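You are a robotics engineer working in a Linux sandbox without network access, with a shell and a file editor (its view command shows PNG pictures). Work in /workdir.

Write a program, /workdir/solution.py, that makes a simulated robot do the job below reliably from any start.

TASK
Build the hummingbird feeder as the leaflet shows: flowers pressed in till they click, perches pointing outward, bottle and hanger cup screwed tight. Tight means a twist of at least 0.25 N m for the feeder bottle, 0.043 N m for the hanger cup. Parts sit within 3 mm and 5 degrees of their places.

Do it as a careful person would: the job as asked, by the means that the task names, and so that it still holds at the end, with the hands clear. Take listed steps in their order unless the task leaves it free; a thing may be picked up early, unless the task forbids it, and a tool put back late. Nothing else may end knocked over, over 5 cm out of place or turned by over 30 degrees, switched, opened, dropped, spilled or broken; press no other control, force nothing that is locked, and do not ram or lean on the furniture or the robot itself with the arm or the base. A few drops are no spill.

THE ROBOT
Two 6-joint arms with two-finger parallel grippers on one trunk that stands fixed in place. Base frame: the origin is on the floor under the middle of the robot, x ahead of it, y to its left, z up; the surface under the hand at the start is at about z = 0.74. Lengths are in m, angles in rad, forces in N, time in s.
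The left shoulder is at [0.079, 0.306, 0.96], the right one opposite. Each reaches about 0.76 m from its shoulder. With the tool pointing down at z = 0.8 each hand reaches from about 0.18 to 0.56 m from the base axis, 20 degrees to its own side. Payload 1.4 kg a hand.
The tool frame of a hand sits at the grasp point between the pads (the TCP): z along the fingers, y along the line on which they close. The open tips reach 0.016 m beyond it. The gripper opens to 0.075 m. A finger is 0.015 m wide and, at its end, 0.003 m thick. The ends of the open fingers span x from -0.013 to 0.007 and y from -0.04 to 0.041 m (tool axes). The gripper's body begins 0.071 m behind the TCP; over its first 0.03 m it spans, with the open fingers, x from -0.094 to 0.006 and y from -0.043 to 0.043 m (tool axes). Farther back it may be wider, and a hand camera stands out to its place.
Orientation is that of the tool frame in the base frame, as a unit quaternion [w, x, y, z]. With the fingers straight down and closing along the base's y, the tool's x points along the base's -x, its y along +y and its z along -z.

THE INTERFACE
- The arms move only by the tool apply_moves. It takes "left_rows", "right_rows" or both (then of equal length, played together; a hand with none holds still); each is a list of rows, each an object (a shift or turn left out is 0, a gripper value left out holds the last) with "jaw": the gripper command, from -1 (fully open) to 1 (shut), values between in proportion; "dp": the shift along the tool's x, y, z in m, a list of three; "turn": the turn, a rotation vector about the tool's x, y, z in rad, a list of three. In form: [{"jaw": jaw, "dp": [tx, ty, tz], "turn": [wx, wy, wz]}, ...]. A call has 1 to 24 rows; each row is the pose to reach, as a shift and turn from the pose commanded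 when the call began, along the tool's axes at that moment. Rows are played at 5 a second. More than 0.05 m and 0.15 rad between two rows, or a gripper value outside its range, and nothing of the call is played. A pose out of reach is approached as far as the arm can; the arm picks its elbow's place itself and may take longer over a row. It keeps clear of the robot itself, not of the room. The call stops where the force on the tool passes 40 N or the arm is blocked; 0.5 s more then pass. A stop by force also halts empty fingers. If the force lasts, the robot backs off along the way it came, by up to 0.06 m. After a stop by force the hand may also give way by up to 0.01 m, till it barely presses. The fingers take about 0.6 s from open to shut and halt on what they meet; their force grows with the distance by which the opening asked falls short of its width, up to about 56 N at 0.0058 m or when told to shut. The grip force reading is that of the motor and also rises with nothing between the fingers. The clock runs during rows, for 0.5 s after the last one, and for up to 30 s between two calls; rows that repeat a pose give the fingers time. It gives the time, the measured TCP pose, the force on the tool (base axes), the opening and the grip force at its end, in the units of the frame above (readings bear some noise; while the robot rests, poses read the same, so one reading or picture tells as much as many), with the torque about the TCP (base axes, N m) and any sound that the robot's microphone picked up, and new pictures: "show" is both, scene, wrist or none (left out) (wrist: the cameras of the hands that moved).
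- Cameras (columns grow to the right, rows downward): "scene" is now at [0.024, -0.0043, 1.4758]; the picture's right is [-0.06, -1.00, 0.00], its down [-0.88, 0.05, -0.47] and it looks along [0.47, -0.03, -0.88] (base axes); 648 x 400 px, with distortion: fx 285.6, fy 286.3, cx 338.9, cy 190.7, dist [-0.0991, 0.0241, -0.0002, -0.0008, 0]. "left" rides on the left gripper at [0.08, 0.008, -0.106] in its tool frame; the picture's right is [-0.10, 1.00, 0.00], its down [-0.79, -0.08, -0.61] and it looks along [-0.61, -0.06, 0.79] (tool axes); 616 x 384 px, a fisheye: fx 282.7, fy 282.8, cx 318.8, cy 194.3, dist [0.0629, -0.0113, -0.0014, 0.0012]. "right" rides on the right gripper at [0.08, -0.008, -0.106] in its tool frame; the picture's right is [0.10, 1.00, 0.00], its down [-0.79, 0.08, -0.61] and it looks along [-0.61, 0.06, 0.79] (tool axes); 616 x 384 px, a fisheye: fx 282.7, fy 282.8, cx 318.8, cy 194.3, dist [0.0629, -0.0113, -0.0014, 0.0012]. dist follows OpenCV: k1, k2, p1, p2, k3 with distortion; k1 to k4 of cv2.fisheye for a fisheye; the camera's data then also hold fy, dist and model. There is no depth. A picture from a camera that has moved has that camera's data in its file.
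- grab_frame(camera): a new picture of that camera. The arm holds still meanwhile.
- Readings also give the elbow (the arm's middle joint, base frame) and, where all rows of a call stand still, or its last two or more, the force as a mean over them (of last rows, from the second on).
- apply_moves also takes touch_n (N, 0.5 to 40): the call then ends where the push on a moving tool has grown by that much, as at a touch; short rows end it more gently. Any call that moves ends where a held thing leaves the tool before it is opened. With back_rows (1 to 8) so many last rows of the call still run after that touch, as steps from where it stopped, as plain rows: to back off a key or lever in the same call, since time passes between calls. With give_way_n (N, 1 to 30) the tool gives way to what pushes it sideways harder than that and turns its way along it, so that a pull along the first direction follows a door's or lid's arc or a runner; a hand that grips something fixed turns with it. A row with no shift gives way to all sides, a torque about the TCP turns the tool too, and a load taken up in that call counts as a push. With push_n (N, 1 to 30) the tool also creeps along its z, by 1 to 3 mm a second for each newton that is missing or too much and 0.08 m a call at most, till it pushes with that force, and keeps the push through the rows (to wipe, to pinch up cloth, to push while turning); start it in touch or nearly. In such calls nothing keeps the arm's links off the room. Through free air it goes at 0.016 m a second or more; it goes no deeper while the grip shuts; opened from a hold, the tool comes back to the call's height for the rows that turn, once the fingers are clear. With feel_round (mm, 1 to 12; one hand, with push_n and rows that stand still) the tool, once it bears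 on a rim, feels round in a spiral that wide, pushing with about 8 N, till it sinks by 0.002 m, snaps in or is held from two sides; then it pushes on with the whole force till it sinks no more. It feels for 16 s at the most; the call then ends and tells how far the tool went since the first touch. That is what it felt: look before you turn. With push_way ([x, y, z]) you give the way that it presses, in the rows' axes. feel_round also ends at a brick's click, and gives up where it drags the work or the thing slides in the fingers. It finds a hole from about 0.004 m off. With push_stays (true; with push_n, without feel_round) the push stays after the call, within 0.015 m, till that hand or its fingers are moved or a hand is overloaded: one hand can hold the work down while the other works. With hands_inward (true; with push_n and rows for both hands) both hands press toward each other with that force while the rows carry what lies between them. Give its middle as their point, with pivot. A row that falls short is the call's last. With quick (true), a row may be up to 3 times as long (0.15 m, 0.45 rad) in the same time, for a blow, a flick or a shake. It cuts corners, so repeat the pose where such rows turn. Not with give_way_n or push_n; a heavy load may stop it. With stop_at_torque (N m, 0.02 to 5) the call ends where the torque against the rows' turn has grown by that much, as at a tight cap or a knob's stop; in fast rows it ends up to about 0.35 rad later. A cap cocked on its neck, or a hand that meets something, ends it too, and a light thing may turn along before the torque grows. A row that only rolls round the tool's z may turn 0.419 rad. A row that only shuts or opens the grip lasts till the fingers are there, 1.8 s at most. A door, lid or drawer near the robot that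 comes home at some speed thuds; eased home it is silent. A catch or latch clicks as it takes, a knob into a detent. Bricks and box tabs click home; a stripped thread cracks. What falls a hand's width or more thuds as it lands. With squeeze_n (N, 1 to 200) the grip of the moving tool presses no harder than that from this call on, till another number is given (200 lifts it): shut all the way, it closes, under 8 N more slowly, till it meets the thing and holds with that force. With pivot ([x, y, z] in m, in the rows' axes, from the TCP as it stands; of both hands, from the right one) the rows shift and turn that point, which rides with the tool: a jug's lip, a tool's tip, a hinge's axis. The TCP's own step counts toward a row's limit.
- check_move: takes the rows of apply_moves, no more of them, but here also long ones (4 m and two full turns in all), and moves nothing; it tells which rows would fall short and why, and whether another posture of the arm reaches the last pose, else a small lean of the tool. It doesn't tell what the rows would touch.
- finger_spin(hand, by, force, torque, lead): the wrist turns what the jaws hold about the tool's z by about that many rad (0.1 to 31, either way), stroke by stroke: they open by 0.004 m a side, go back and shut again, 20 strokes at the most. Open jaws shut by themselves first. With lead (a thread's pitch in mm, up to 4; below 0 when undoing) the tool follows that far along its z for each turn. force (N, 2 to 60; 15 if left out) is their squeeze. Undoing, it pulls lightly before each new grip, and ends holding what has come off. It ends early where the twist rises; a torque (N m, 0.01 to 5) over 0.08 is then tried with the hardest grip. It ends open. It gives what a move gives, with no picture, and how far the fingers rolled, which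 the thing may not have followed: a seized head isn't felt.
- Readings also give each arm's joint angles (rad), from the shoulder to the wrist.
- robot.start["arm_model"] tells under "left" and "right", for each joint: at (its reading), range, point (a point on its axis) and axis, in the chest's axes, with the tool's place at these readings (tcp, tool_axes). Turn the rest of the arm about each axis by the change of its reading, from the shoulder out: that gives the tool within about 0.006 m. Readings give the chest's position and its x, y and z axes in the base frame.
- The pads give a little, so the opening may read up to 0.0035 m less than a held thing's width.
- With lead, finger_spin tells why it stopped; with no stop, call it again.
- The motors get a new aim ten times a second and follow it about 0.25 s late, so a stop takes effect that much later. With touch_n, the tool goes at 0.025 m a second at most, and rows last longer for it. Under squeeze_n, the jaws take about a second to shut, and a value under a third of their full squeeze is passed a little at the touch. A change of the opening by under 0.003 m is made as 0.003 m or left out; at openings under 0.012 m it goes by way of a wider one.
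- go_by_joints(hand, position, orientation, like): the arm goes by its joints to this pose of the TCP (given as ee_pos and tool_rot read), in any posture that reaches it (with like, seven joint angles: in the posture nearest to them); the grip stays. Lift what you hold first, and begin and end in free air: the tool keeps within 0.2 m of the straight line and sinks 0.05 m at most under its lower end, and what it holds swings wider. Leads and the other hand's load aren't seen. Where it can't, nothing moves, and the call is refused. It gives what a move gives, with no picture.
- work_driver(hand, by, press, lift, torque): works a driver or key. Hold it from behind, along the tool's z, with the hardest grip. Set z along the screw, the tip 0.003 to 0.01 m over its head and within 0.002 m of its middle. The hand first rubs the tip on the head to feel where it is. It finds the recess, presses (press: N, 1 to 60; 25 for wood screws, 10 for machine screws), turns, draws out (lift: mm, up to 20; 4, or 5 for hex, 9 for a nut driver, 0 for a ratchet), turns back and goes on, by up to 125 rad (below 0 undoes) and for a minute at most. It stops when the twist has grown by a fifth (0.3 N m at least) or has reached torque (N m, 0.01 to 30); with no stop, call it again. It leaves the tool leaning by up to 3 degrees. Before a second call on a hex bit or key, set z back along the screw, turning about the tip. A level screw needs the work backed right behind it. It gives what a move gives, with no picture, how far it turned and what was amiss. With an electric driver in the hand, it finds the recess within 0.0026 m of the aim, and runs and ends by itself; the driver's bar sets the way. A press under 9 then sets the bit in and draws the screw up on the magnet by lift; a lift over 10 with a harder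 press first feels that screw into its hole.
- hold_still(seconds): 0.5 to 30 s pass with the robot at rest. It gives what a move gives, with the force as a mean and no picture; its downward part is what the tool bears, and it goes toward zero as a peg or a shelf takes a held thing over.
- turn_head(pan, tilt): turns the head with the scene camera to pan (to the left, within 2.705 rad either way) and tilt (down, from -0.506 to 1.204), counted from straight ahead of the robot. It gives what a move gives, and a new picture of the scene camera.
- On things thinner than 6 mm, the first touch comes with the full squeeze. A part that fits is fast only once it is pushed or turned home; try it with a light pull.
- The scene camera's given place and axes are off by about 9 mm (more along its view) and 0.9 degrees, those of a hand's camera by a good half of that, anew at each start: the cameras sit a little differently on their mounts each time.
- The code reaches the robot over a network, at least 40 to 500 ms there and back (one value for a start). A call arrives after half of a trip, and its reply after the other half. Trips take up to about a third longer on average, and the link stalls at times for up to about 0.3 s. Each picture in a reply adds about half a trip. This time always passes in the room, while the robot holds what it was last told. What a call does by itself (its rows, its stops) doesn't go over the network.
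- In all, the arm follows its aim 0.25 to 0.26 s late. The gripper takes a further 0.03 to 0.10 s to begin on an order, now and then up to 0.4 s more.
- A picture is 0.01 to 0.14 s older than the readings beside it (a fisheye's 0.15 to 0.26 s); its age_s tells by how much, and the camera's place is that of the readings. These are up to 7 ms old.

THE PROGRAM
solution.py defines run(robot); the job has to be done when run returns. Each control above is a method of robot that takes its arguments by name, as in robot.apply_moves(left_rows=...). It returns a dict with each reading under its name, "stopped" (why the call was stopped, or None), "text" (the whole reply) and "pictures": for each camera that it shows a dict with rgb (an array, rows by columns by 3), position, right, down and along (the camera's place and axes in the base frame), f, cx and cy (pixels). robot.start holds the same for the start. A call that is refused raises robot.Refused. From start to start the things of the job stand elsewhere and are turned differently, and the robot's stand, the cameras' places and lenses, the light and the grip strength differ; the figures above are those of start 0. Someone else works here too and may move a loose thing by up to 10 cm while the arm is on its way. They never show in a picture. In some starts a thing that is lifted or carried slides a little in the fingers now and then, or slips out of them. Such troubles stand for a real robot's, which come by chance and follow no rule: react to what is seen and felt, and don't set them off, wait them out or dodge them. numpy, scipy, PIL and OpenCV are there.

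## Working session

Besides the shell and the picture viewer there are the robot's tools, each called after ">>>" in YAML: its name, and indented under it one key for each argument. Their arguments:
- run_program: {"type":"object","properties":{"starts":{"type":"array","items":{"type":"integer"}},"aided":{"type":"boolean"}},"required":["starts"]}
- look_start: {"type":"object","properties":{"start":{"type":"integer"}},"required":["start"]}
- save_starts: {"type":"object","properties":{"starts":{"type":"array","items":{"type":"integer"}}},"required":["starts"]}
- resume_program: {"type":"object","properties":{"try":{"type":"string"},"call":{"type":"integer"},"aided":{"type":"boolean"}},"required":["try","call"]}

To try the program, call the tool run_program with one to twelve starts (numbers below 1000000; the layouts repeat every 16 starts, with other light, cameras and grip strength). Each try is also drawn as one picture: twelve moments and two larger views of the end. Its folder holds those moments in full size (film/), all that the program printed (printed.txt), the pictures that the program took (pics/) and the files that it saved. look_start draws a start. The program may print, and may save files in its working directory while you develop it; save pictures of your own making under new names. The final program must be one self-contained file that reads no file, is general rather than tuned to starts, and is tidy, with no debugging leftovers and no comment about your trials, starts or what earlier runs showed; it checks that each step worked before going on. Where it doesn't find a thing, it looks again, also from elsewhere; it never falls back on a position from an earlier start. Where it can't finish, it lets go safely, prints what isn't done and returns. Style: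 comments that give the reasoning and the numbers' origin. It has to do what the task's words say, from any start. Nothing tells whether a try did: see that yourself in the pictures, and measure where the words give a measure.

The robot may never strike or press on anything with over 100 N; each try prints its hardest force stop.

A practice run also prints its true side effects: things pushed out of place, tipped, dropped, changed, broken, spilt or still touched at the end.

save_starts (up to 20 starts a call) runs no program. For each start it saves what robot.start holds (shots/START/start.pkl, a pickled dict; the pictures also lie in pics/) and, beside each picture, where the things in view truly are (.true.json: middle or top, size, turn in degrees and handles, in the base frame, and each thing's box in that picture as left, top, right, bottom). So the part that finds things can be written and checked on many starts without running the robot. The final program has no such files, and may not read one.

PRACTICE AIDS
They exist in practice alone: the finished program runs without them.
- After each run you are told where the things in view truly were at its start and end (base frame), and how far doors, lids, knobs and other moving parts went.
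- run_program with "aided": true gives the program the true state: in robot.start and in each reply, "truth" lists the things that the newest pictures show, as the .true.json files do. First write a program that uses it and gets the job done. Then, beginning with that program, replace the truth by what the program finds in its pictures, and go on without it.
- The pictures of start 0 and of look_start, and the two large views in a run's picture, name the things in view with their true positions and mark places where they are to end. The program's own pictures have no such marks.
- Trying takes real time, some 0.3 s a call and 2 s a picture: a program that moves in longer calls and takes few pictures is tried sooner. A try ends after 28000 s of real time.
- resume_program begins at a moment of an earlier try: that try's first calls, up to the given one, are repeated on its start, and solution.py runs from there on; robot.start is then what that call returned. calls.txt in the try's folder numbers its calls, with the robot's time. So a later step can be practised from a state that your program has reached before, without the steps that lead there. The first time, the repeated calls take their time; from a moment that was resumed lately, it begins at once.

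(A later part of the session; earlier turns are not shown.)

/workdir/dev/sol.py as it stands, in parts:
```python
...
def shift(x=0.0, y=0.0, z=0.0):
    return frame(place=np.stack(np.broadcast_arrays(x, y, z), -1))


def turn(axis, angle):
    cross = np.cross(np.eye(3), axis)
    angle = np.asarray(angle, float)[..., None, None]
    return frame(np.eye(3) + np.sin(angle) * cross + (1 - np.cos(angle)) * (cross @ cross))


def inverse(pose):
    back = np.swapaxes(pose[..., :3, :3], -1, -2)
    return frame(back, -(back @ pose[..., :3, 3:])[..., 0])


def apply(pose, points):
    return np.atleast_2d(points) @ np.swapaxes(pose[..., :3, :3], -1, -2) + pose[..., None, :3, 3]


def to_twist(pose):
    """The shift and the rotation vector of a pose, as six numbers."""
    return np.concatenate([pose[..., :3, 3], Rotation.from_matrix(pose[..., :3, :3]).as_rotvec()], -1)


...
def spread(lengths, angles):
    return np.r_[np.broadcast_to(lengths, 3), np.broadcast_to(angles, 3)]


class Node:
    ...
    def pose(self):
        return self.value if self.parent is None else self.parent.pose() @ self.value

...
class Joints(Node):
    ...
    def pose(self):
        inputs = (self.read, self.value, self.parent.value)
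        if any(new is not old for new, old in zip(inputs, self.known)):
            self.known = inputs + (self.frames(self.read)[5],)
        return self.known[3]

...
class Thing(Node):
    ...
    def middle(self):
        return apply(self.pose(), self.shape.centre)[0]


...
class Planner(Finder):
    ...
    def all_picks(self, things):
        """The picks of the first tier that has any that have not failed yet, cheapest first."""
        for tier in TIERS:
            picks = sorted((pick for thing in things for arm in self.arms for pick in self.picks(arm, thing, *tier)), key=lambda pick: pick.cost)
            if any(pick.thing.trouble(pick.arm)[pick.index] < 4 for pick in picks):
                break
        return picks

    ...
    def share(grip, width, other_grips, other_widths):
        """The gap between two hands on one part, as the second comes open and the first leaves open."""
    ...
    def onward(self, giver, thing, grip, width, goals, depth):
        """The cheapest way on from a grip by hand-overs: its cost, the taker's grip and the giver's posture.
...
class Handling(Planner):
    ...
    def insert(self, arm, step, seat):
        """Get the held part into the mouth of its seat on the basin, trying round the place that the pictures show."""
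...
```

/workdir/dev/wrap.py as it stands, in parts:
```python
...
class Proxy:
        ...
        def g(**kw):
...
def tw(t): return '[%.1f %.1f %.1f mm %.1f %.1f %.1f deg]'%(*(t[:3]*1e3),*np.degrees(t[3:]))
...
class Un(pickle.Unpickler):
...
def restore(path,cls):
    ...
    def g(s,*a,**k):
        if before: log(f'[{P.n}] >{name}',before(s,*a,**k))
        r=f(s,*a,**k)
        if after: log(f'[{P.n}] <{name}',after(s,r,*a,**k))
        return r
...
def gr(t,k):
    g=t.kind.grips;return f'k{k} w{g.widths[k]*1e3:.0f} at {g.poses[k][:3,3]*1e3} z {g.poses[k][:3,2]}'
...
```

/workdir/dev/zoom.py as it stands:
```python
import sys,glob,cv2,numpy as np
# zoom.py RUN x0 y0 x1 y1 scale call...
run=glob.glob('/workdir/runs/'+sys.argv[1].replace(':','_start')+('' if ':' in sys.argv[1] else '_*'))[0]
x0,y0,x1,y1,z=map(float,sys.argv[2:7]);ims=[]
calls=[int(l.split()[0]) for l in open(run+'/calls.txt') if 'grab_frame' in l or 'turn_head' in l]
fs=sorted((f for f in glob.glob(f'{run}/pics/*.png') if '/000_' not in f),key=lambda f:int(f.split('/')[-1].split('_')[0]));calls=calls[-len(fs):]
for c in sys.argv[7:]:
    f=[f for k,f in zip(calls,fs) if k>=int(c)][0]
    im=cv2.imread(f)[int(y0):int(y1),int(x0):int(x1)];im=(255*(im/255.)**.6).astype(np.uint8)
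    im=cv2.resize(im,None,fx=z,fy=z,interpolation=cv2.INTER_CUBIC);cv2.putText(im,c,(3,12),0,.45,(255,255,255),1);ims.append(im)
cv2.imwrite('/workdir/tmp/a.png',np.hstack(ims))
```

View /workdir/tmp/a.png

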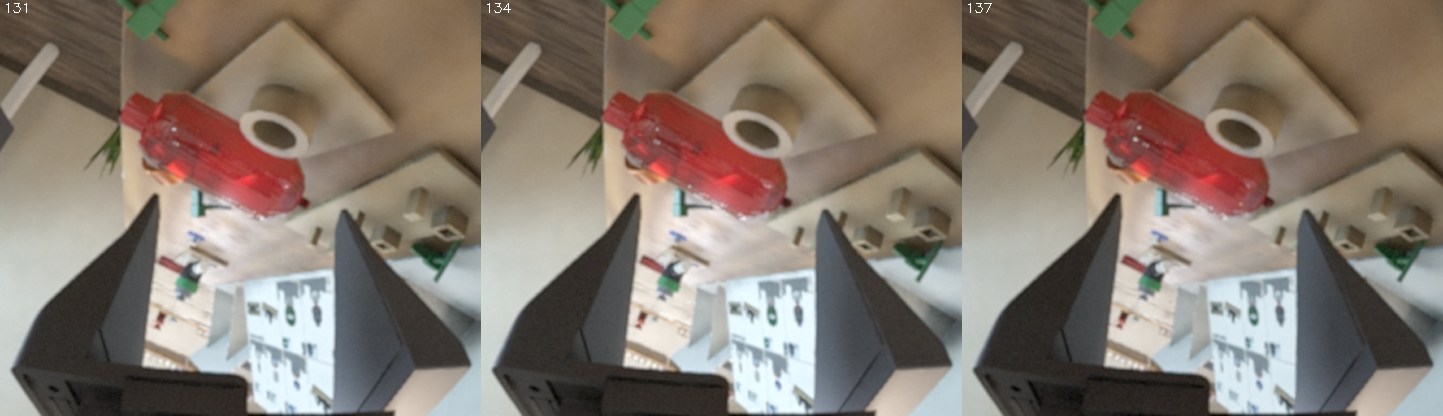

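```bash
cd /workdir/runs; for s in 76 77 78 79 80 81 82 84 85 87 88 90; do echo -n "$s snaps $(grep -c snap 047_start$s/log.txt) boards $(tail -3 047_start$s/log.txt | grep -c mid) "; grep -B1 "<screw" 047_start$s/log.txt | sed 's/.*push \([0-9]*\).*Mz \([-0-9.]*\).*/p\1 Mz\2/; s/.*<screw//' | tr '\n' ' '; echo; done; cat /workdir/dev/win.sh; for s in 79 82 85; do n=$(grep "has not clicked" 047_start$s/log.txt | sed 's/\[\([0-9]*\)\].*/\1/'); W=150 sh /workdir/dev/win.sh 047_start$s $((n-16)) $((n+38)) 'obs|settle|CHECK|plan' ; echo; done
```

```text
76 snaps 3 boards 3 p18 Mz0.55  True turned 922 -- p7 Mz0.2  True turned 1081 
77 snaps 3 boards 3 p18 Mz0.47  True turned 903 -- p7 Mz0.28  True turned 1064 
78 snaps 3 boards 3 p18 Mz0.48  True turned 914 -- p7 Mz0.2  True turned 1077 
79 snaps 3 boards 3 p18 Mz0.42  True turned 907 -- p7 Mz0.18  True turned 1070 
80 snaps 3 boards 3 p18 Mz0.44  True turned 949 -- p7 Mz0.19  True turned 1077 
81 snaps 3 boards 3 p18 Mz0.38  True turned 912 -- p7 Mz0.16  True turned 1077 
82 snaps 3 boards 3 p18 Mz0.48  True turned 906 -- p7 Mz0.18  True turned 1069 
84 snaps 3 boards 3 p18 Mz0.4  True turned 908 -- p7 Mz0.23  True turned 1061 
85 snaps 3 boards 3 p18 Mz0.46  True turned 903 -- p7 Mz0.16  True turned 1075 
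87 snaps 3 boards 3 p18 Mz0.41  True turned 937 -- p7 Mz0.2  True turned 1070 
88 snaps 3 boards 3 p18 Mz0.45  True turned 904 -- p7 Mz0.21  True turned 1083 
90 snaps 3 boards 3 p18 Mz0.45  True turned 901 
#!/bin/bash
# win.sh RUN from to [pattern to drop]
awk -F'[][]' -v a=$2 -v b=$3 '$2>=a && $2<=b' /workdir/runs/$1/log.txt | grep -v -E "${4:-settle . ok|obs . .* ok|sup 0.00 n 0|<fetch|<mount|<plan $|>work|CHECKPOINT held|<watch|<press|<turn_down|<sweep}" | cut -c1-${W:-170}
[295] <plunge aim [-20.  -34.6  19.5] at [ 0.7 -0.1  1.8] mouth 12.7 F [-0.9  0.2  2. ]
[296] <watch 2/1 in base (-19.9 -34.3 21.3 | yaw -30.2 tilt 0.1) sd [0.5 0.3 0.4 mm 0.8 1.2 0.3 deg] F 2.0
[298] <press [-0. -0. -8.] z 45.5 F [-0.2, 2.0, 5.9] w 23.7
[299] <press [ -0.  -0. -13.] z 44.4 F [0.9, -0.7, 12.8] w 23.7
[300] <press [ -0.  -0. -18.] z 43.5 F [0.8, -0.7, 18.0] w 23.7
[301] <press [ -0.  -0. -23.] z 42.6 F [-0.1, 0.1, 23.3] w 23.7
[303] <press [ -0.  -0. -28.] z 41.6 F [0.3, 1.1, 28.2] w 23.7
[305] <press [ -0.  -0. -35.] z 37.9 F [0.6, 1.0, 33.4] w 23.7
[309] <watch 2/1 in base (-20.0 -34.6 21.5 | yaw -30.6 tilt 0.3) sd [0.2 0.2 0.6 mm 0.5 0.5 0.4 deg] F -0.7
[309] in_place flower 3 aside 0.1 height 2.0 angle 0.3
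[309] FAILED the flower has not clicked
[313] >grasp left flower6 (343.3 34.8 22.2 | yaw -63.4 tilt 0.4) k121 w23 at [ 0.  -0.  30.3] z [-0.  0. -1.] open 39 tilt 0 c 0.5
[327] apply_moves: heard: snap
[327] <press [-0. -0. -8.] z 49.7 F [0.4, 0.4, 7.1] w 23.7
[331] <watch 2/1 in base (-19.9 -34.7 19.0 | yaw -30.6 tilt 0.7) sd [0.2 0.2 0.4 mm 0.5 0.5 0.4 deg] F -0.9
[331] <mount None
[331] >work_through 
[335] >grasp right perch7 (576.2 -244.9 8.1 | yaw -178.5 tilt 0.8) k63 w13 at [ 4.666  0.    40.949] z [-0.259  0.    -0.966] open 29 tilt 16 c 0.1

[300] <press [-0. -0. -4.] z 51.9 F [-0.6, 0.3, 0.9] w 24.1
[300] <plunge aim [-20.  -34.6  19.5] at [ 0.9 -0.1  3.8] mouth 12.7 F [-0.6  0.3  0.9]
[301] <watch 2/1 in base (-18.8 -33.8 23.4 | yaw -0.0 tilt 0.2) sd [0.2 0.3 0.3 mm 0.5 0.6 0.4 deg] F 0.9
[303] <press [-0. -0. -8.] z 46.2 F [0.7, 0.2, 6.0] w 24.1
[304] <press [ -0.  -0. -13.] z 45.2 F [0.9, -0.9, 12.9] w 24.1
[305] <press [ -0.  -0. -18.] z 44.1 F [1.2, 0.6, 18.2] w 24.1
[306] <press [ -0.  -0. -23.] z 43.3 F [-0.2, 1.4, 21.6] w 24.1
[308] <press [ -0.  -0. -28.] z 42.3 F [1.1, -0.3, 26.8] w 24.1
[310] <press [ -0.  -0. -35.] z 38.3 F [1.6, 0.9, 32.1] w 24.1
[314] <watch 2/1 in base (-20.0 -34.6 21.2 | yaw 0.5 tilt 0.3) sd [0.2 0.2 0.4 mm 0.5 0.5 0.4 deg] F -0.3
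[314] in_place flower 3 aside 0.0 height 1.7 angle 0.3
[314] FAILED the flower has not clicked
[318] FAILED the right arm finds no place to look from
[318] >grasp left flower8 (379.9 133.6 22.5 | yaw -87.9 tilt 0.2) k72 w23 at [-0.  -0.  30.3] z [ 0.  0. -1.] open 39 tilt 0 c 0.0
[330] <press [-0. -0. -8.] z 50.4 F [-0.8, 0.0, 5.6] w 24.1
[331] apply_moves: heard: snap
[331] <press [ -0.  -0. -13.] z 48.8 F [0.8, -1.0, 10.9] w 24.1
[335] <watch 2/1 in base (-19.9 -34.6 19.6 | yaw 0.6 tilt 0.4) sd [0.2 0.2 0.4 mm 0.5 0.5 0.4 deg] F -0.8
[335] <mount None
[335] >work_through 
[339] FAILED the right arm finds no place to look from
[339] >grasp right perch7 (435.4 -409.0 4.0 | yaw -137.3 tilt 36.5) k63 w13 at [ 4.666  0.    40.949] z [-0.259  0.    -0.966] open 29 tilt 51 c 0.6
[352] <take width 13.2 grip off [-0.5 -0.1 0.3 mm -0.4 1.0 0.4 deg]
[352] <fetch None
[352] >insert right seat [65.   0.   3.4] basin (414.6 114.7 1.5 | yaw -88.4 tilt 0.1)

[279] <watch 2/1 in base (-18.6 33.0 36.7 | yaw 0.2 tilt 0.2) sd [0.2 0.2 0.3 mm 0.5 0.4 0.3 deg] F 1.0
[281] <plunge aim [-18.7  33.4  19.5] at [-0.2 -0.1 -1. ] mouth 12.7 F [0.3 0.3 1.4]
[282] <watch 2/1 in base (-18.1 32.6 18.5 | yaw -0.3 tilt 0.1) sd [0.2 0.2 0.3 mm 0.4 0.4 0.3 deg] F 1.4
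[284] <press [-0. -0. -8.] z 46.7 F [0.2, 0.7, 6.0] w 24.7
[285] <press [ -0.  -0. -13.] z 45.8 F [1.0, -0.5, 12.8] w 24.7
[286] <press [ -0.  -0. -18.] z 44.9 F [0.8, 0.8, 18.1] w 24.7
[287] <press [ -0.  -0. -23.] z 44.2 F [1.4, 1.6, 22.8] w 24.7
[289] <press [ -0.  -0. -28.] z 42.0 F [0.3, 1.1, 27.2] w 23.9
[291] <press [ -0.  -0. -35.] z 37.9 F [2.5, 1.9, 31.0] w 23.9
[295] <watch 2/1 in base (-19.7 34.6 20.7 | yaw -0.4 tilt 0.2) sd [0.2 0.2 0.4 mm 0.5 0.5 0.5 deg] F 0.4
[295] in_place flower 2 aside 0.3 height 1.2 angle 0.2
[295] FAILED the flower has not clicked
[299] >grasp right basin (387.2 -114.0 1.4 | yaw 34.6 tilt 0.2) k48 w17 at [-34.   -58.89  24.3 ] z [-0. -0. -1.] open 33 tilt 0 c 4.0
[317] >grasp right flower6 (351.2 -79.3 21.3 | yaw 34.2 tilt 0.9) k121 w23 at [ 0.  -0.  30.3] z [-0.  0. -1.] open 39 tilt 1 c 0.0
[330] <press [-0. -0. -8.] z 48.2 F [0.6, 0.9, 9.4] w 23.9
[331] apply_moves: heard: snap
[331] <press [ -0.  -0. -13.] z 46.2 F [-0.2, 1.5, 12.6] w 23.9
```

```bash
cd /workdir/runs; grep -h "FAILED\|left the tool" 047_start{76,78,79,81,84,85}/log.txt | cut -c1-80 | tr '\n' ';'; echo; W=175 sh /workdir/dev/win.sh 047_start78 395 640 | head -60
```

```text
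[179] FAILED no hand can mount the cover as it is held;[434] FAILED the left camera does not find the perch;[626] FAILED no hand can mount the perch as it is held;[770] FAILED there is no way to take and mount a perch;[855] FAILED there is no way to take and mount a perch;[991] FAILED the bottle is not where it was;[1081] FAILED the right arm finds no place to look from;[1228] FAILED the hanger cup is not where it was;[157] apply_moves: stopped in row 8 (left hand): the held thing left the tool; t;[158] FAILED the left arm stopped: stopped in row 8 (left hand): the held thing ;[427] FAILED the left fingers have not closed on the perch;[507] FAILED the left fingers have not closed on the perch;[590] FAILED the left fingers have not closed on the perch;[309] FAILED the flower has not clicked;[519] FAILED the left camera does not find the bottle;[585] FAILED the bottle is not where it was;[839] FAILED the left arm stopped: out of reach;[208] FAILED the left camera does not find the flower;[305] FAILED the flower is not where it was;[309] FAILED the flower is not where it was;[313] FAILED the flower is not where it was;[317] FAILED the flower is not where it was;[324] FAILED the flower is not where it was;[324] FAILED there is no way to take and mount a flower;[331] FAILED the flower is not where it was;[335] FAILED the flower is not where it was;[339] FAILED the flower is not where it was;[715] FAILED the hanger cup is not where it was;[729] FAILED no hand can mount the hanger cup as it is held;[283] FAILED the flower is not where it was;[457] FAILED no hand can mount the perch as it is held;[510] apply_moves: heard: thud | stopped in row 14 (right hand): the held thing ;[511] FAILED the right arm stopped: stopped in row 14 (right hand): the held thi;[614] FAILED no hand can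 mount the perch as it is held;[869] FAILED the left camera does not find the hanger cup;[295] FAILED the flower has not clicked;[364] FAILED the flower is not where it was;[407] FAILED the flower is not where it was;[414] FAILED the flower is not where it was;[654] FAILED the left arm cannot reach that far;[728] FAILED the left arm finds no place to look from;[729] FAILED the left arm finds no place to look from;[920] FAILED the left arm finds no place to look from;[921] FAILED the left arm finds no place to look from;
[395] in_place perch 2 aside 0.2 height -0.6 angle 0.6
[395] CHECKPOINT mounted perch 2 t=629 cpu=76
[395] >grasp right perch5 (245.2 -122.8 1.5 | yaw 125.4 tilt 35.5) k15 w13 at [-8.5    0.    30.278] z [ 0.966  0.    -0.259] open 22 tilt 40 c 1.3
[408] <take width 13.3 grip off [0.6 0.2 -0.7 mm 0.2 0.1 0.1 deg]
[408] >hand_over right k63 w13 at [ 4.666  0.    40.949] z [-0.259  0.    -0.966] at (413.6 -101.0 91.7 | yaw 107.1 tilt 138.8)
[425] settle l NO 5 [-2.4 -0.2 1.0 mm -0.2 -0.7 0.1 deg] -> [-1.9 0.0 1.0 mm -0.3 -0.5 0.0 deg]
[427] FAILED the left fingers have not closed on the perch
[430] >lay_down right perch5
[447] obs L perch5 NO sup 0.00 0.00 0.00 0.00 0.00 0.00 0.00 0.00 0.00 0.00 0.00 0.00 0.00 0.00 n 130 rel [0.0 0.0 0.0 mm 0.0 0.0 0.0 deg] own 0.0 0.5s
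[451] obs L perch5 NO sup 0.00 0.00 0.00 0.00 0.00 0.00 0.00 0.00 0.00 0.00 0.00 0.00 0.00 0.00 n 118 rel [0.0 0.0 0.0 mm 0.0 0.0 0.0 deg] own 0.0 0.7s
[454] obs L perch5 NO sup 0.00 0.00 0.00 0.00 0.00 0.00 0.00 0.00 0.00 0.00 0.00 0.00 0.00 0.00 n 95 rel [0.0 0.0 0.0 mm 0.0 0.0 0.0 deg] own 0.0 0.4s
[458] obs L perch5 NO sup 0.00 0.00 0.00 0.00 0.00 0.00 0.00 0.00 0.00 0.00 0.00 0.00 0.00 0.00 n 107 rel [0.0 0.0 0.0 mm 0.0 0.0 0.0 deg] own 0.0 0.5s
[471] IDENT at [0.308 0.175] -> perch5(317.0 172.1 2.0 | yaw 135.1 tilt 35.0) [0.88 0.88 0.87 0.87 0.87 0.87] 3.3s
[471] <plan_slide (350.0 16.4 0.9 | yaw 108.9 tilt 0.2) unease 1.6 edge 0.169 none
[471] >grasp right perch5 (317.0 172.1 2.0 | yaw 135.1 tilt 35.0) k17 w13 at [-7.621  0.    32.4  ] z [ 0.866  0.    -0.5  ] open 29 tilt 25 c 0.2
[487] <take width 13.3 grip off [0.2 0.0 0.2 mm 0.3 -0.3 -0.1 deg]
[487] >hand_over right k65 w13 at [ 7.15  0.   39.92] z [-0.5    0.    -0.866] at (413.6 -101.0 91.8 | yaw 107.1 tilt 138.8)
[505] settle l NO 5 [-0.3 -1.0 4.0 mm 0.2 0.2 0.1 deg] -> [-2.0 -0.8 0.6 mm 0.4 0.2 -0.0 deg]
[507] FAILED the left fingers have not closed on the perch
[510] >lay_down right perch5
[527] obs L perch5 NO sup 0.00 0.00 0.00 0.00 0.00 0.00 0.00 0.00 0.00 0.00 0.00 0.00 0.00 0.00 n 130 rel [0.0 0.0 0.0 mm 0.0 0.0 0.0 deg] own 0.0 0.5s
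[531] obs L perch5 NO sup 0.00 0.00 0.00 0.00 0.00 0.00 0.00 0.00 0.00 0.00 0.00 0.00 0.00 0.00 n 119 rel [0.0 0.0 0.0 mm 0.0 0.0 0.0 deg] own 0.0 0.5s
[534] obs L perch5 NO sup 0.00 0.00 0.00 0.00 0.00 0.00 0.00 0.00 0.00 0.00 0.00 0.00 0.00 0.00 n 96 rel [0.0 0.0 0.0 mm 0.0 0.0 0.0 deg] own 0.0 0.4s
[538] obs L perch5 NO sup 0.00 0.00 0.00 0.00 0.00 0.00 0.00 0.00 0.00 0.00 0.00 0.00 0.00 0.00 n 109 rel [0.0 0.0 0.0 mm 0.0 0.0 0.0 deg] own 0.0 0.8s
[551] IDENT at [0.305 0.178] -> perch5(316.9 172.1 1.2 | yaw 133.7 tilt 35.3) [0.87 0.87 0.86 0.86 0.85 0.85] 3.0s
[551] <plan_slide (350.0 16.5 0.9 | yaw 108.9 tilt 0.2) unease 1.6 edge 0.169 none
[551] >grasp right perch5 (316.9 172.1 1.2 | yaw 133.7 tilt 35.3) k17 w13 at [-7.621  0.    32.4  ] z [ 0.866  0.    -0.5  ] open 29 tilt 25 c 0.1
[561] settle r NO 2 [-0.2 -3.7 3.8 mm 0.9 -0.0 0.2 deg] -> [-1.5 -3.3 2.8 mm 0.5 0.1 0.2 deg]
[569] <take width 13.3 grip off [0.2 -0.0 0.0 mm 0.1 -0.2 0.2 deg]
[569] >hand_over right k65 w13 at [ 7.15  0.   39.92] z [-0.5    0.    -0.866] at (413.6 -101.0 91.9 | yaw 107.1 tilt 138.8)
[588] settle l NO 5 [-4.1 -0.7 0.3 mm 0.3 -0.3 0.3 deg] -> [-3.6 -0.5 0.2 mm 0.2 -0.2 0.2 deg]
[590] FAILED the left fingers have not closed on the perch
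[593] >lay_down right perch5
[610] obs L perch5 NO sup 0.00 0.00 0.00 0.00 0.00 0.00 0.00 0.00 0.00 0.00 0.00 0.00 0.00 0.00 n 129 rel [0.0 0.0 0.0 mm 0.0 0.0 0.0 deg] own 0.0 0.4s
[614] obs L perch5 NO sup 0.00 0.00 0.00 0.00 0.00 0.00 0.00 0.00 0.00 0.00 0.00 0.00 0.00 0.00 n 115 rel [0.0 0.0 0.0 mm 0.0 0.0 0.0 deg] own 0.0 0.4s
[617] obs L perch5 NO sup 0.00 0.00 0.00 0.00 0.00 0.00 0.00 0.00 0.00 0.00 0.00 0.00 0.00 0.00 n 95 rel [0.0 0.0 0.0 mm 0.0 0.0 0.0 deg] own 0.0 0.6s
[621] obs L perch5 NO sup 0.00 0.00 0.00 0.00 0.00 0.00 0.00 0.00 0.00 0.00 0.00 0.00 0.00 0.00 n 111 rel [0.0 0.0 0.0 mm 0.0 0.0 0.0 deg] own 0.0 2.0s
[634] IDENT at [0.311 0.178] -> perch5(322.7 174.0 1.9 | yaw 139.3 tilt 35.2) [0.89 0.89 0.89 0.89 0.88 0.61] 2.7s
[634] <plan_slide (350.0 16.7 0.8 | yaw 108.9 tilt 0.2) unease 6.5 edge 0.169 -> (350.0 56.7 0.8 | yaw 83.9 tilt 0.2) 0.0
[634] >grasp left basin (350.0 16.7 0.8 | yaw 108.9 tilt 0.2) k8 w17 at [74.576  0.    21.576] z [-0.707  0.    -0.707] open 33 tilt 45 c 4.5
```

```bash
cd /workdir/tmp/m; cat > ../h1.py <<'EOF'
import sys,re; sys.path.insert(0,'/workdir/dev')
from t7 import *
for n,k in ((427,63),(507,65),(590,65)):
    job=restore(f'/workdir/runs/047_start78/ck/{n}.pkl',Job);g=PERCH.grips;a=job.right;th=a.held
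    print(n,'taker width',job.left.width,'share',job.share(inverse(th.value),a.span,g.poses[[k]],g.widths[[k]]),'actual',job.share(inverse(th.value),a.span,(inverse(th.pose())@job.left.pose())[None],g.widths[[k]]), tw(to_twist(inverse(th.pose()@g.poses[k])@job.left.pose())))
job=restore(f'/workdir/runs/047_start78/ck/507.pkl',Job);th=job.right.held;job.right.held=None
th.put(None,shift(.317,.172,.742)@turn(Z,135.1*DEG)@turn(Y,35*DEG),spread(.001,.01),SLACK_LOOSE)
print(th.middle(),apply(th.pose(),th.shape.vertices)[:,2].min())
goals=job.goals(th,np.concatenate([s.seats for s in PERCH_STEPS if s.name not in job.done]))
print([(np.isfinite(g).sum(),g.min().round(1)) for g in goals.values()])
for p in job.all_picks([th])[:24]:
    w=job.onward(p.arm,th,p.grip,p.width,goals,1)
    print(p.arm.side,gr(th,p.index),'%.1f'%p.cost,goals[p.arm][p.index].round(1),round(w[0],1),w[1],w[1] and (job.share(p.grip,p.width,g.poses[[w[1]]],g.widths[[w[1]]])*1e3).round(1))
EOF
OMP_NUM_THREADS=1 python3 ../h1.py 2>&1 | sed 's/np.[a-z0-9]*(\([^)]*\))/\1/g' | cut -c1-200; cd /workdir/dev; python3 zoom.py 047:78 200 100 440 330 2 419 499 582
```

```text
427 taker width 0.0233 share [0.] actual [0.] [2.2 0.2 -1.1 mm 0.2 0.6 -0.1 deg]
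507 taker width 0.0207 share [-0.] actual [-0.001] [2.2 1.7 -0.7 mm -0.7 -0.1 0.1 deg]
590 taker width 0.0226 share [-0.] actual [-0.001] [3.8 0.9 -0.3 mm -0.3 0.3 -0.1 deg]
[0.302 0.187 0.748] 0.7399924824727714
[(8, 0.2), (5, 0.4)]
left k21 w13 at [-4.4    0.    35.621] z [ 0.5    0.    -0.866] 0.0 inf inf None None
left k57 w13 at [-3.15  0.   39.92] z [ 0.5    0.    -0.866] 0.0 inf inf None None
left k19 w13 at [-6.223  0.    34.223] z [ 0.707  0.    -0.707] 0.0 inf inf None None
left k55 w13 at [-5.283  0.    38.283] z [ 0.707  0.    -0.707] 0.0 inf inf None None
left k23 w13 at [-2.278  0.    36.5  ] z [ 0.259  0.    -0.966] 0.1 inf inf None None
left k59 w13 at [-0.666  0.    40.949] z [ 0.259  0.    -0.966] 0.1 inf inf None None
left k53 w13 at [-6.92  0.   36.15] z [ 0.866  0.    -0.5  ] 0.2 inf inf None None
left k17 w13 at [-7.621  0.    32.4  ] z [ 0.866  0.    -0.5  ] 0.2 inf inf None None
right k17 w13 at [-7.621  0.    32.4  ] z [ 0.866  0.    -0.5  ] 0.5 inf 12.8 65 [0.]
right k53 w13 at [-6.92  0.   36.15] z [ 0.866  0.    -0.5  ] 0.5 inf inf None None
right k14 w13 at [-8.5    0.    30.278] z [ 0.966  0.    -0.259] 0.8 inf inf None None
right k50 w13 at [-7.949  0.    33.666] z [ 0.966  0.    -0.259] 0.8 inf inf None None
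right k19 w13 at [-6.223  0.    34.223] z [ 0.707  0.    -0.707] 1.5 inf inf None None
right k55 w13 at [-5.283  0.    38.283] z [ 0.707  0.    -0.707] 1.6 inf inf None None
```

View /workdir/tmp/a.png

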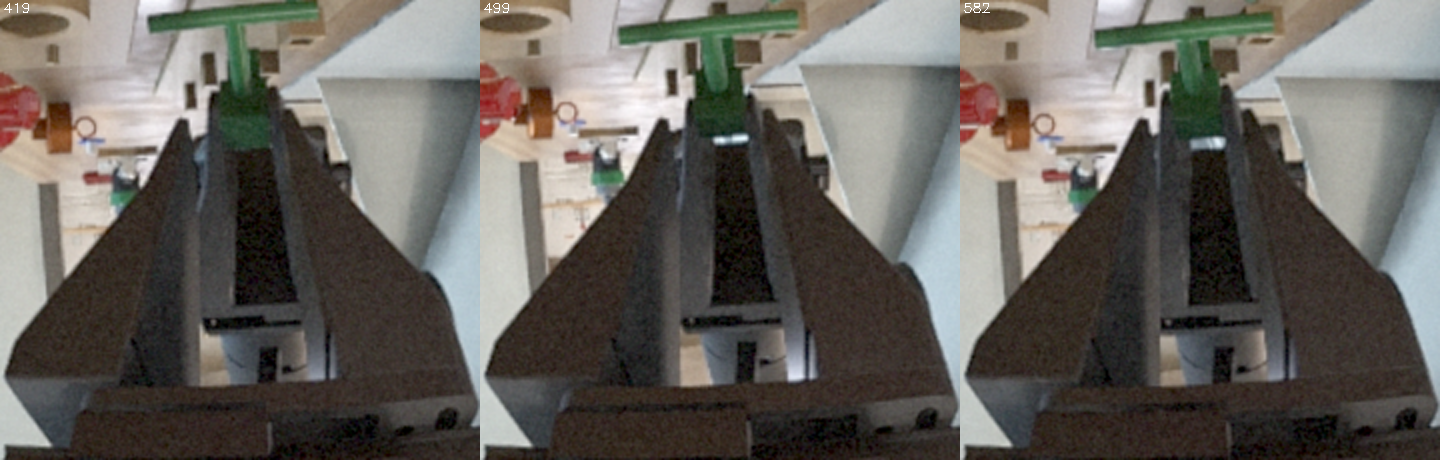

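```bash
cd /workdir/runs; W=165 sh /workdir/dev/win.sh 047_start81 196 345 'settle . ok|obs . (basin|cover)|sup 0.00|<fetch|<mount|<plan|>work|CHECKPOINT|<watch|<press|<plunge' | head -50; W=165 sh /workdir/dev/win.sh 047_start85 356 425 'settle . ok|obs . (basin|cover)|sup 0.00|<fetch|<mount|<plan|>work|CHECKPOINT|<watch|<press|<plunge' | head -24
```

```text
[208] FAILED the left camera does not find the flower
[239] obs L flower8 ok sup 0.71 n 80 rel [-0.3 -1.4 -1.3 mm 1.1 1.1 0.7 deg] own 1.5 0.0s
[239] IDENT at [0.439 0.316] -> flower8(451.5 327.7 1.1 | yaw -100.3 tilt 60.7) [0.78 0.78 0.78 0.78 0.78 0.78] 1.8s
[239] >grasp left flower6 (299.2 40.1 -0.3 | yaw 20.7 tilt 0.8) k73 w23 at [-0.  -0.  30.3] z [ 0.  0. -1.] open 39 tilt 1 c 0.0
[245] obs L flower6 ok sup 0.88 n 87 rel [-0.2 1.4 -0.7 mm 0.3 -0.0 -0.4 deg] own 0.4 0.1s
[247] obs L flower6 ok sup 0.90 n 84 rel [0.2 0.2 0.1 mm -0.1 -0.1 -0.1 deg] own 0.1 0.1s
[253] obs L flower6 ok sup 0.86 n 83 rel [-0.1 1.2 -0.1 mm 2.2 1.2 -1.4 deg] own 1.2 0.0s
[253] <take width 24.1 grip off [-0.4 0.4 -0.3 mm 2.0 1.3 1.4 deg]
[253] >insert left seat [40.   0.  19.5] basin (397.7 67.7 0.4 | yaw 2.4 tilt 0.1)
[257] obs L flower6 ok sup 0.83 n 81 rel [0.1 0.1 -0.1 mm 0.3 -0.3 0.1 deg] own 0.1 0.0s
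[259] obs L flower6 ok sup 0.84 n 81 rel [-0.1 -0.2 -0.2 mm -0.1 0.0 0.1 deg] own 0.3 0.0s
[262] settle l NO 3 [-0.8 1.1 -1.0 mm 0.2 -0.0 -0.1 deg] -> [0.1 0.6 0.1 mm 0.1 -0.2 -0.1 deg]
[265] obs L flower6 ok sup 0.76 0.76 n 80 rel [-0.0 -0.0 -0.1 mm -0.0 0.0 0.0 deg] own 0.1 0.1s
[267] apply_moves: heard: snap
[271] obs L flower6 ok sup 0.84 n 82 rel [0.0 0.0 0.0 mm 0.1 -0.1 0.3 deg] own 0.0 0.0s
[271] >grasp left flower4 (452.0 187.9 -0.5 | yaw 16.3 tilt 1.1) k24 w23 at [-0.   0.  30.3] z [ 0.  0. -1.] open 39 tilt 1 c 0.0
[275] obs L flower4 ok sup 0.87 n 86 rel [-0.9 0.4 -0.1 mm 0.0 0.1 -0.0 deg] own 0.1 0.0s
[277] obs L flower4 ok sup 0.86 n 83 rel [-0.0 -0.2 0.2 mm 0.1 -0.0 0.1 deg] own 0.1 0.0s
[282] obs L flower4 ok sup 0.85 n 81 rel [0.0 0.3 -0.5 mm 0.4 1.1 -0.0 deg] own 0.6 0.1s
[282] <take width 24.0 grip off [-1.4 -0.2 1.1 mm -0.4 1.1 0.3 deg]
[282] >insert left seat [-20.    -34.641  19.5  ] basin (397.0 67.5 0.7 | yaw 2.4 tilt 0.1)
[286] obs L flower4 ok sup 0.80 n 81 rel [-0.2 -0.0 0.2 mm -0.2 0.1 -0.1 deg] own 0.3 0.0s
[288] obs L flower4 ok sup 0.80 n 81 rel [-0.1 -0.0 0.1 mm -0.1 0.1 -0.1 deg] own 0.1 0.0s
[293] obs L flower4 ok sup 0.79 n 78 rel [0.1 -0.0 0.0 mm -0.1 -0.3 -0.0 deg] own 0.1 0.0s
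[296] apply_moves: heard: snap
[300] obs L flower4 ok sup 0.91 n 81 rel [-0.0 0.0 0.0 mm 0.0 0.1 0.1 deg] own 0.1 0.0s
[300] >grasp left flower8 (451.6 327.9 1.1 | yaw -100.3 tilt 60.7) k388 w25 at [-4.46   2.575 28.92 ] z [ 0.433 -0.25  -0.866] open 41 tilt 31 c 0.5
[305] obs L flower8 ok sup 0.30 0.86 n 92 rel [0.3 2.4 -10.8 mm -6.7 1.0 -0.9 deg] own 10.7 0.1s
[305] FAILED the flower is not where it was
[305] >grasp left flower8 (461.2 331.4 -1.8 | yaw -100.3 tilt 58.9) k392 w25 at [-7.725  4.46  25.15 ] z [ 0.75  -0.433 -0.5  ] open 41 tilt 6 c 1.0
[309] obs L flower8 ok sup 0.12 0.17 0.88 n 88 rel [0.4 -1.2 12.8 mm 6.9 -2.3 -1.1 deg] own 12.7 0.1s
[309] FAILED the flower is not where it was
[309] >grasp left flower8 (451.9 324.8 3.7 | yaw -103.8 tilt 59.8) k388 w25 at [-4.46   2.575 28.92 ] z [ 0.433 -0.25  -0.866] open 41 tilt 30 c 0.2
[313] obs L flower8 ok sup 0.69 0.84 n 91 rel [-1.0 0.8 -9.1 mm -0.1 3.7 0.1 deg] own 9.0 0.0s
[313] FAILED the flower is not where it was
[313] >grasp left flower8 (459.3 329.0 0.8 | yaw -99.9 tilt 63.1) k392 w25 at [-7.725  4.46  25.15 ] z [ 0.75  -0.433 -0.5  ] open 41 tilt 5 c 0.2
[317] obs L flower8 ok sup 0.32 0.86 n 87 rel [-0.0 -1.4 8.5 mm -1.8 -1.9 -0.8 deg] own 8.5 0.2s
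[317] FAILED the flower is not where it was
[317] >grasp left flower8 (452.0 325.8 3.8 | yaw -102.8 tilt 60.7) k388 w25 at [-4.46   2.575 28.92 ] z [ 0.433 -0.25  -0.866] open 41 tilt 31 c 0.2
[321] obs L flower8 ok sup 0.87 n 91 rel [-0.4 1.2 -0.8 mm 0.3 -0.3 0.5 deg] own 0.7 0.0s
[324] obs L flower8 ok sup 0.77 0.87 n 100 rel [-0.5 0.2 -9.3 mm -2.1 0.1 1.8 deg] own 9.1 0.1s
[324] FAILED the flower is not where it was
[324] FAILED there is no way to take and mount a flower
[327] >grasp left flower8 (459.6 330.3 0.0 | yaw -100.1 tilt 59.7) k392 w25 at [-7.725  4.46  25.15 ] z [ 0.75  -0.433 -0.5  ] open 41 tilt 3 c 0.0
[331] obs L flower8 ok sup 0.07 0.88 n 87 rel [1.9 -2.2 9.6 mm 1.1 -1.3 -2.4 deg] own 10.0 0.1s
[331] FAILED the flower is not where it was
[331] >grasp left flower8 (451.2 325.6 2.5 | yaw -104.4 tilt 58.9) k388 w25 at [-4.46   2.575 28.92 ] z [ 0.433 -0.25  -0.866] open 41 tilt 29 c 0.2
[335] obs L flower8 ok sup 0.66 0.84 n 91 rel [-1.2 1.6 -13.8 mm -0.2 2.6 0.7 deg] own 13.6 0.1s
[335] FAILED the flower is not where it was
[335] >grasp left flower8 (462.4 332.1 -1.7 | yaw -100.9 tilt 61.4) k392 w25 at [-7.725  4.46  25.15 ] z [ 0.75  -0.433 -0.5  ] open 41 tilt 5 c 0.5
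[359] obs R flower8 ok sup 0.70 0.67 n 90 rel [-0.0 -0.2 0.1 mm 0.1 -0.1 -0.1 deg] own 0.2 0.1s
[364] obs L flower8 ok sup 0.38 0.69 0.52 0.76 0.70 0.76 0.71 0.79 0.77 0.71 0.79 0.76 0.75 0.72 n 60 rel [5.2 0.0 5.3 mm -9.3 -17.2 6.2 deg] own 7.5 0.6s
[364] FAILED the flower is not where it was
[364] >lay_down right flower8
[371] >take_aim right lag [ -2.  33.  12. -40.  -6.   2.] F [-0.9  1.6  5.1]
[394] IDENT at [ 0.247 -0.128] -> None [0.42 0.42 0.41 0.41 0.41 0.41] 5.9s
[399] obs R bottle NO sup 0.01 n 98 rel [0.0 0.0 0.0 mm 0.0 0.0 0.0 deg] own 0.0 0.0s
[399] obs R flower8 ok sup 0.82 n 85 rel [0.6 -0.1 -0.2 mm 0.1 -1.5 0.2 deg] own 0.4 0.0s
[399] IDENT at [ 0.247 -0.128] -> flower8(253.3 -153.7 0.6 | yaw 53.4 tilt 58.4) [0.75 0.75 0.74 0.74 0.74 0.73] 2.1s
[399] >grasp right flower8 (253.3 -153.7 0.6 | yaw 53.4 tilt 58.4) k280 w25 at [-7.725 -4.46  25.15 ] z [ 0.75   0.433 -0.5  ] open 41 tilt 10 c 0.5
[404] obs R flower8 ok sup 0.50 0.68 0.66 0.71 0.67 n 75 rel [-0.7 3.1 1.8 mm 4.6 -3.7 1.7 deg] own 2.7 0.1s
[407] obs R flower8 ok sup 0.40 0.63 0.65 0.61 0.69 n 95 rel [-0.9 -1.8 1.0 mm -5.8 10.3 5.1 deg] own 2.5 0.2s
[407] FAILED the flower is not where it was
[408] >grasp right flower8 (252.9 -152.0 2.9 | yaw 60.0 tilt 64.9) k20 w23 at [-5.15  0.   28.92] z [ 0.5    0.    -0.866] open 39 tilt 36 c 1.3
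[412] obs R flower8 ok sup 0.72 0.84 n 86 rel [-0.9 0.4 -0.3 mm 4.3 -4.9 -2.0 deg] own 0.9 0.1s
[414] obs R flower8 ok sup 0.83 n 88 rel [-0.1 -0.1 0.7 mm -0.1 -0.2 0.2 deg] own 0.3 0.0s
[414] FAILED the flower is not where it was
[414] >grasp right flower8 (252.4 -152.3 3.4 | yaw 60.4 tilt 59.0) k20 w23 at [-5.15  0.   28.92] z [ 0.5    0.    -0.866] open 39 tilt 30 c 0.2
[418] obs R flower8 ok sup 0.81 n 87 rel [-0.0 -0.3 0.1 mm 0.1 0.0 -0.1 deg] own 0.1 0.0s
[421] obs R flower8 ok sup 0.78 n 88 rel [0.0 0.4 0.0 mm 0.0 -0.0 0.1 deg] own 0.2 0.1s
```

```bash
cd /workdir/dev; python3 ov.py 047:81 0305L_fl 0309L_fl 0313L_fl 0317L_fl 0321L_fl 0324L_fl 0331L_fl 0335L_fl
```

```text
8
```

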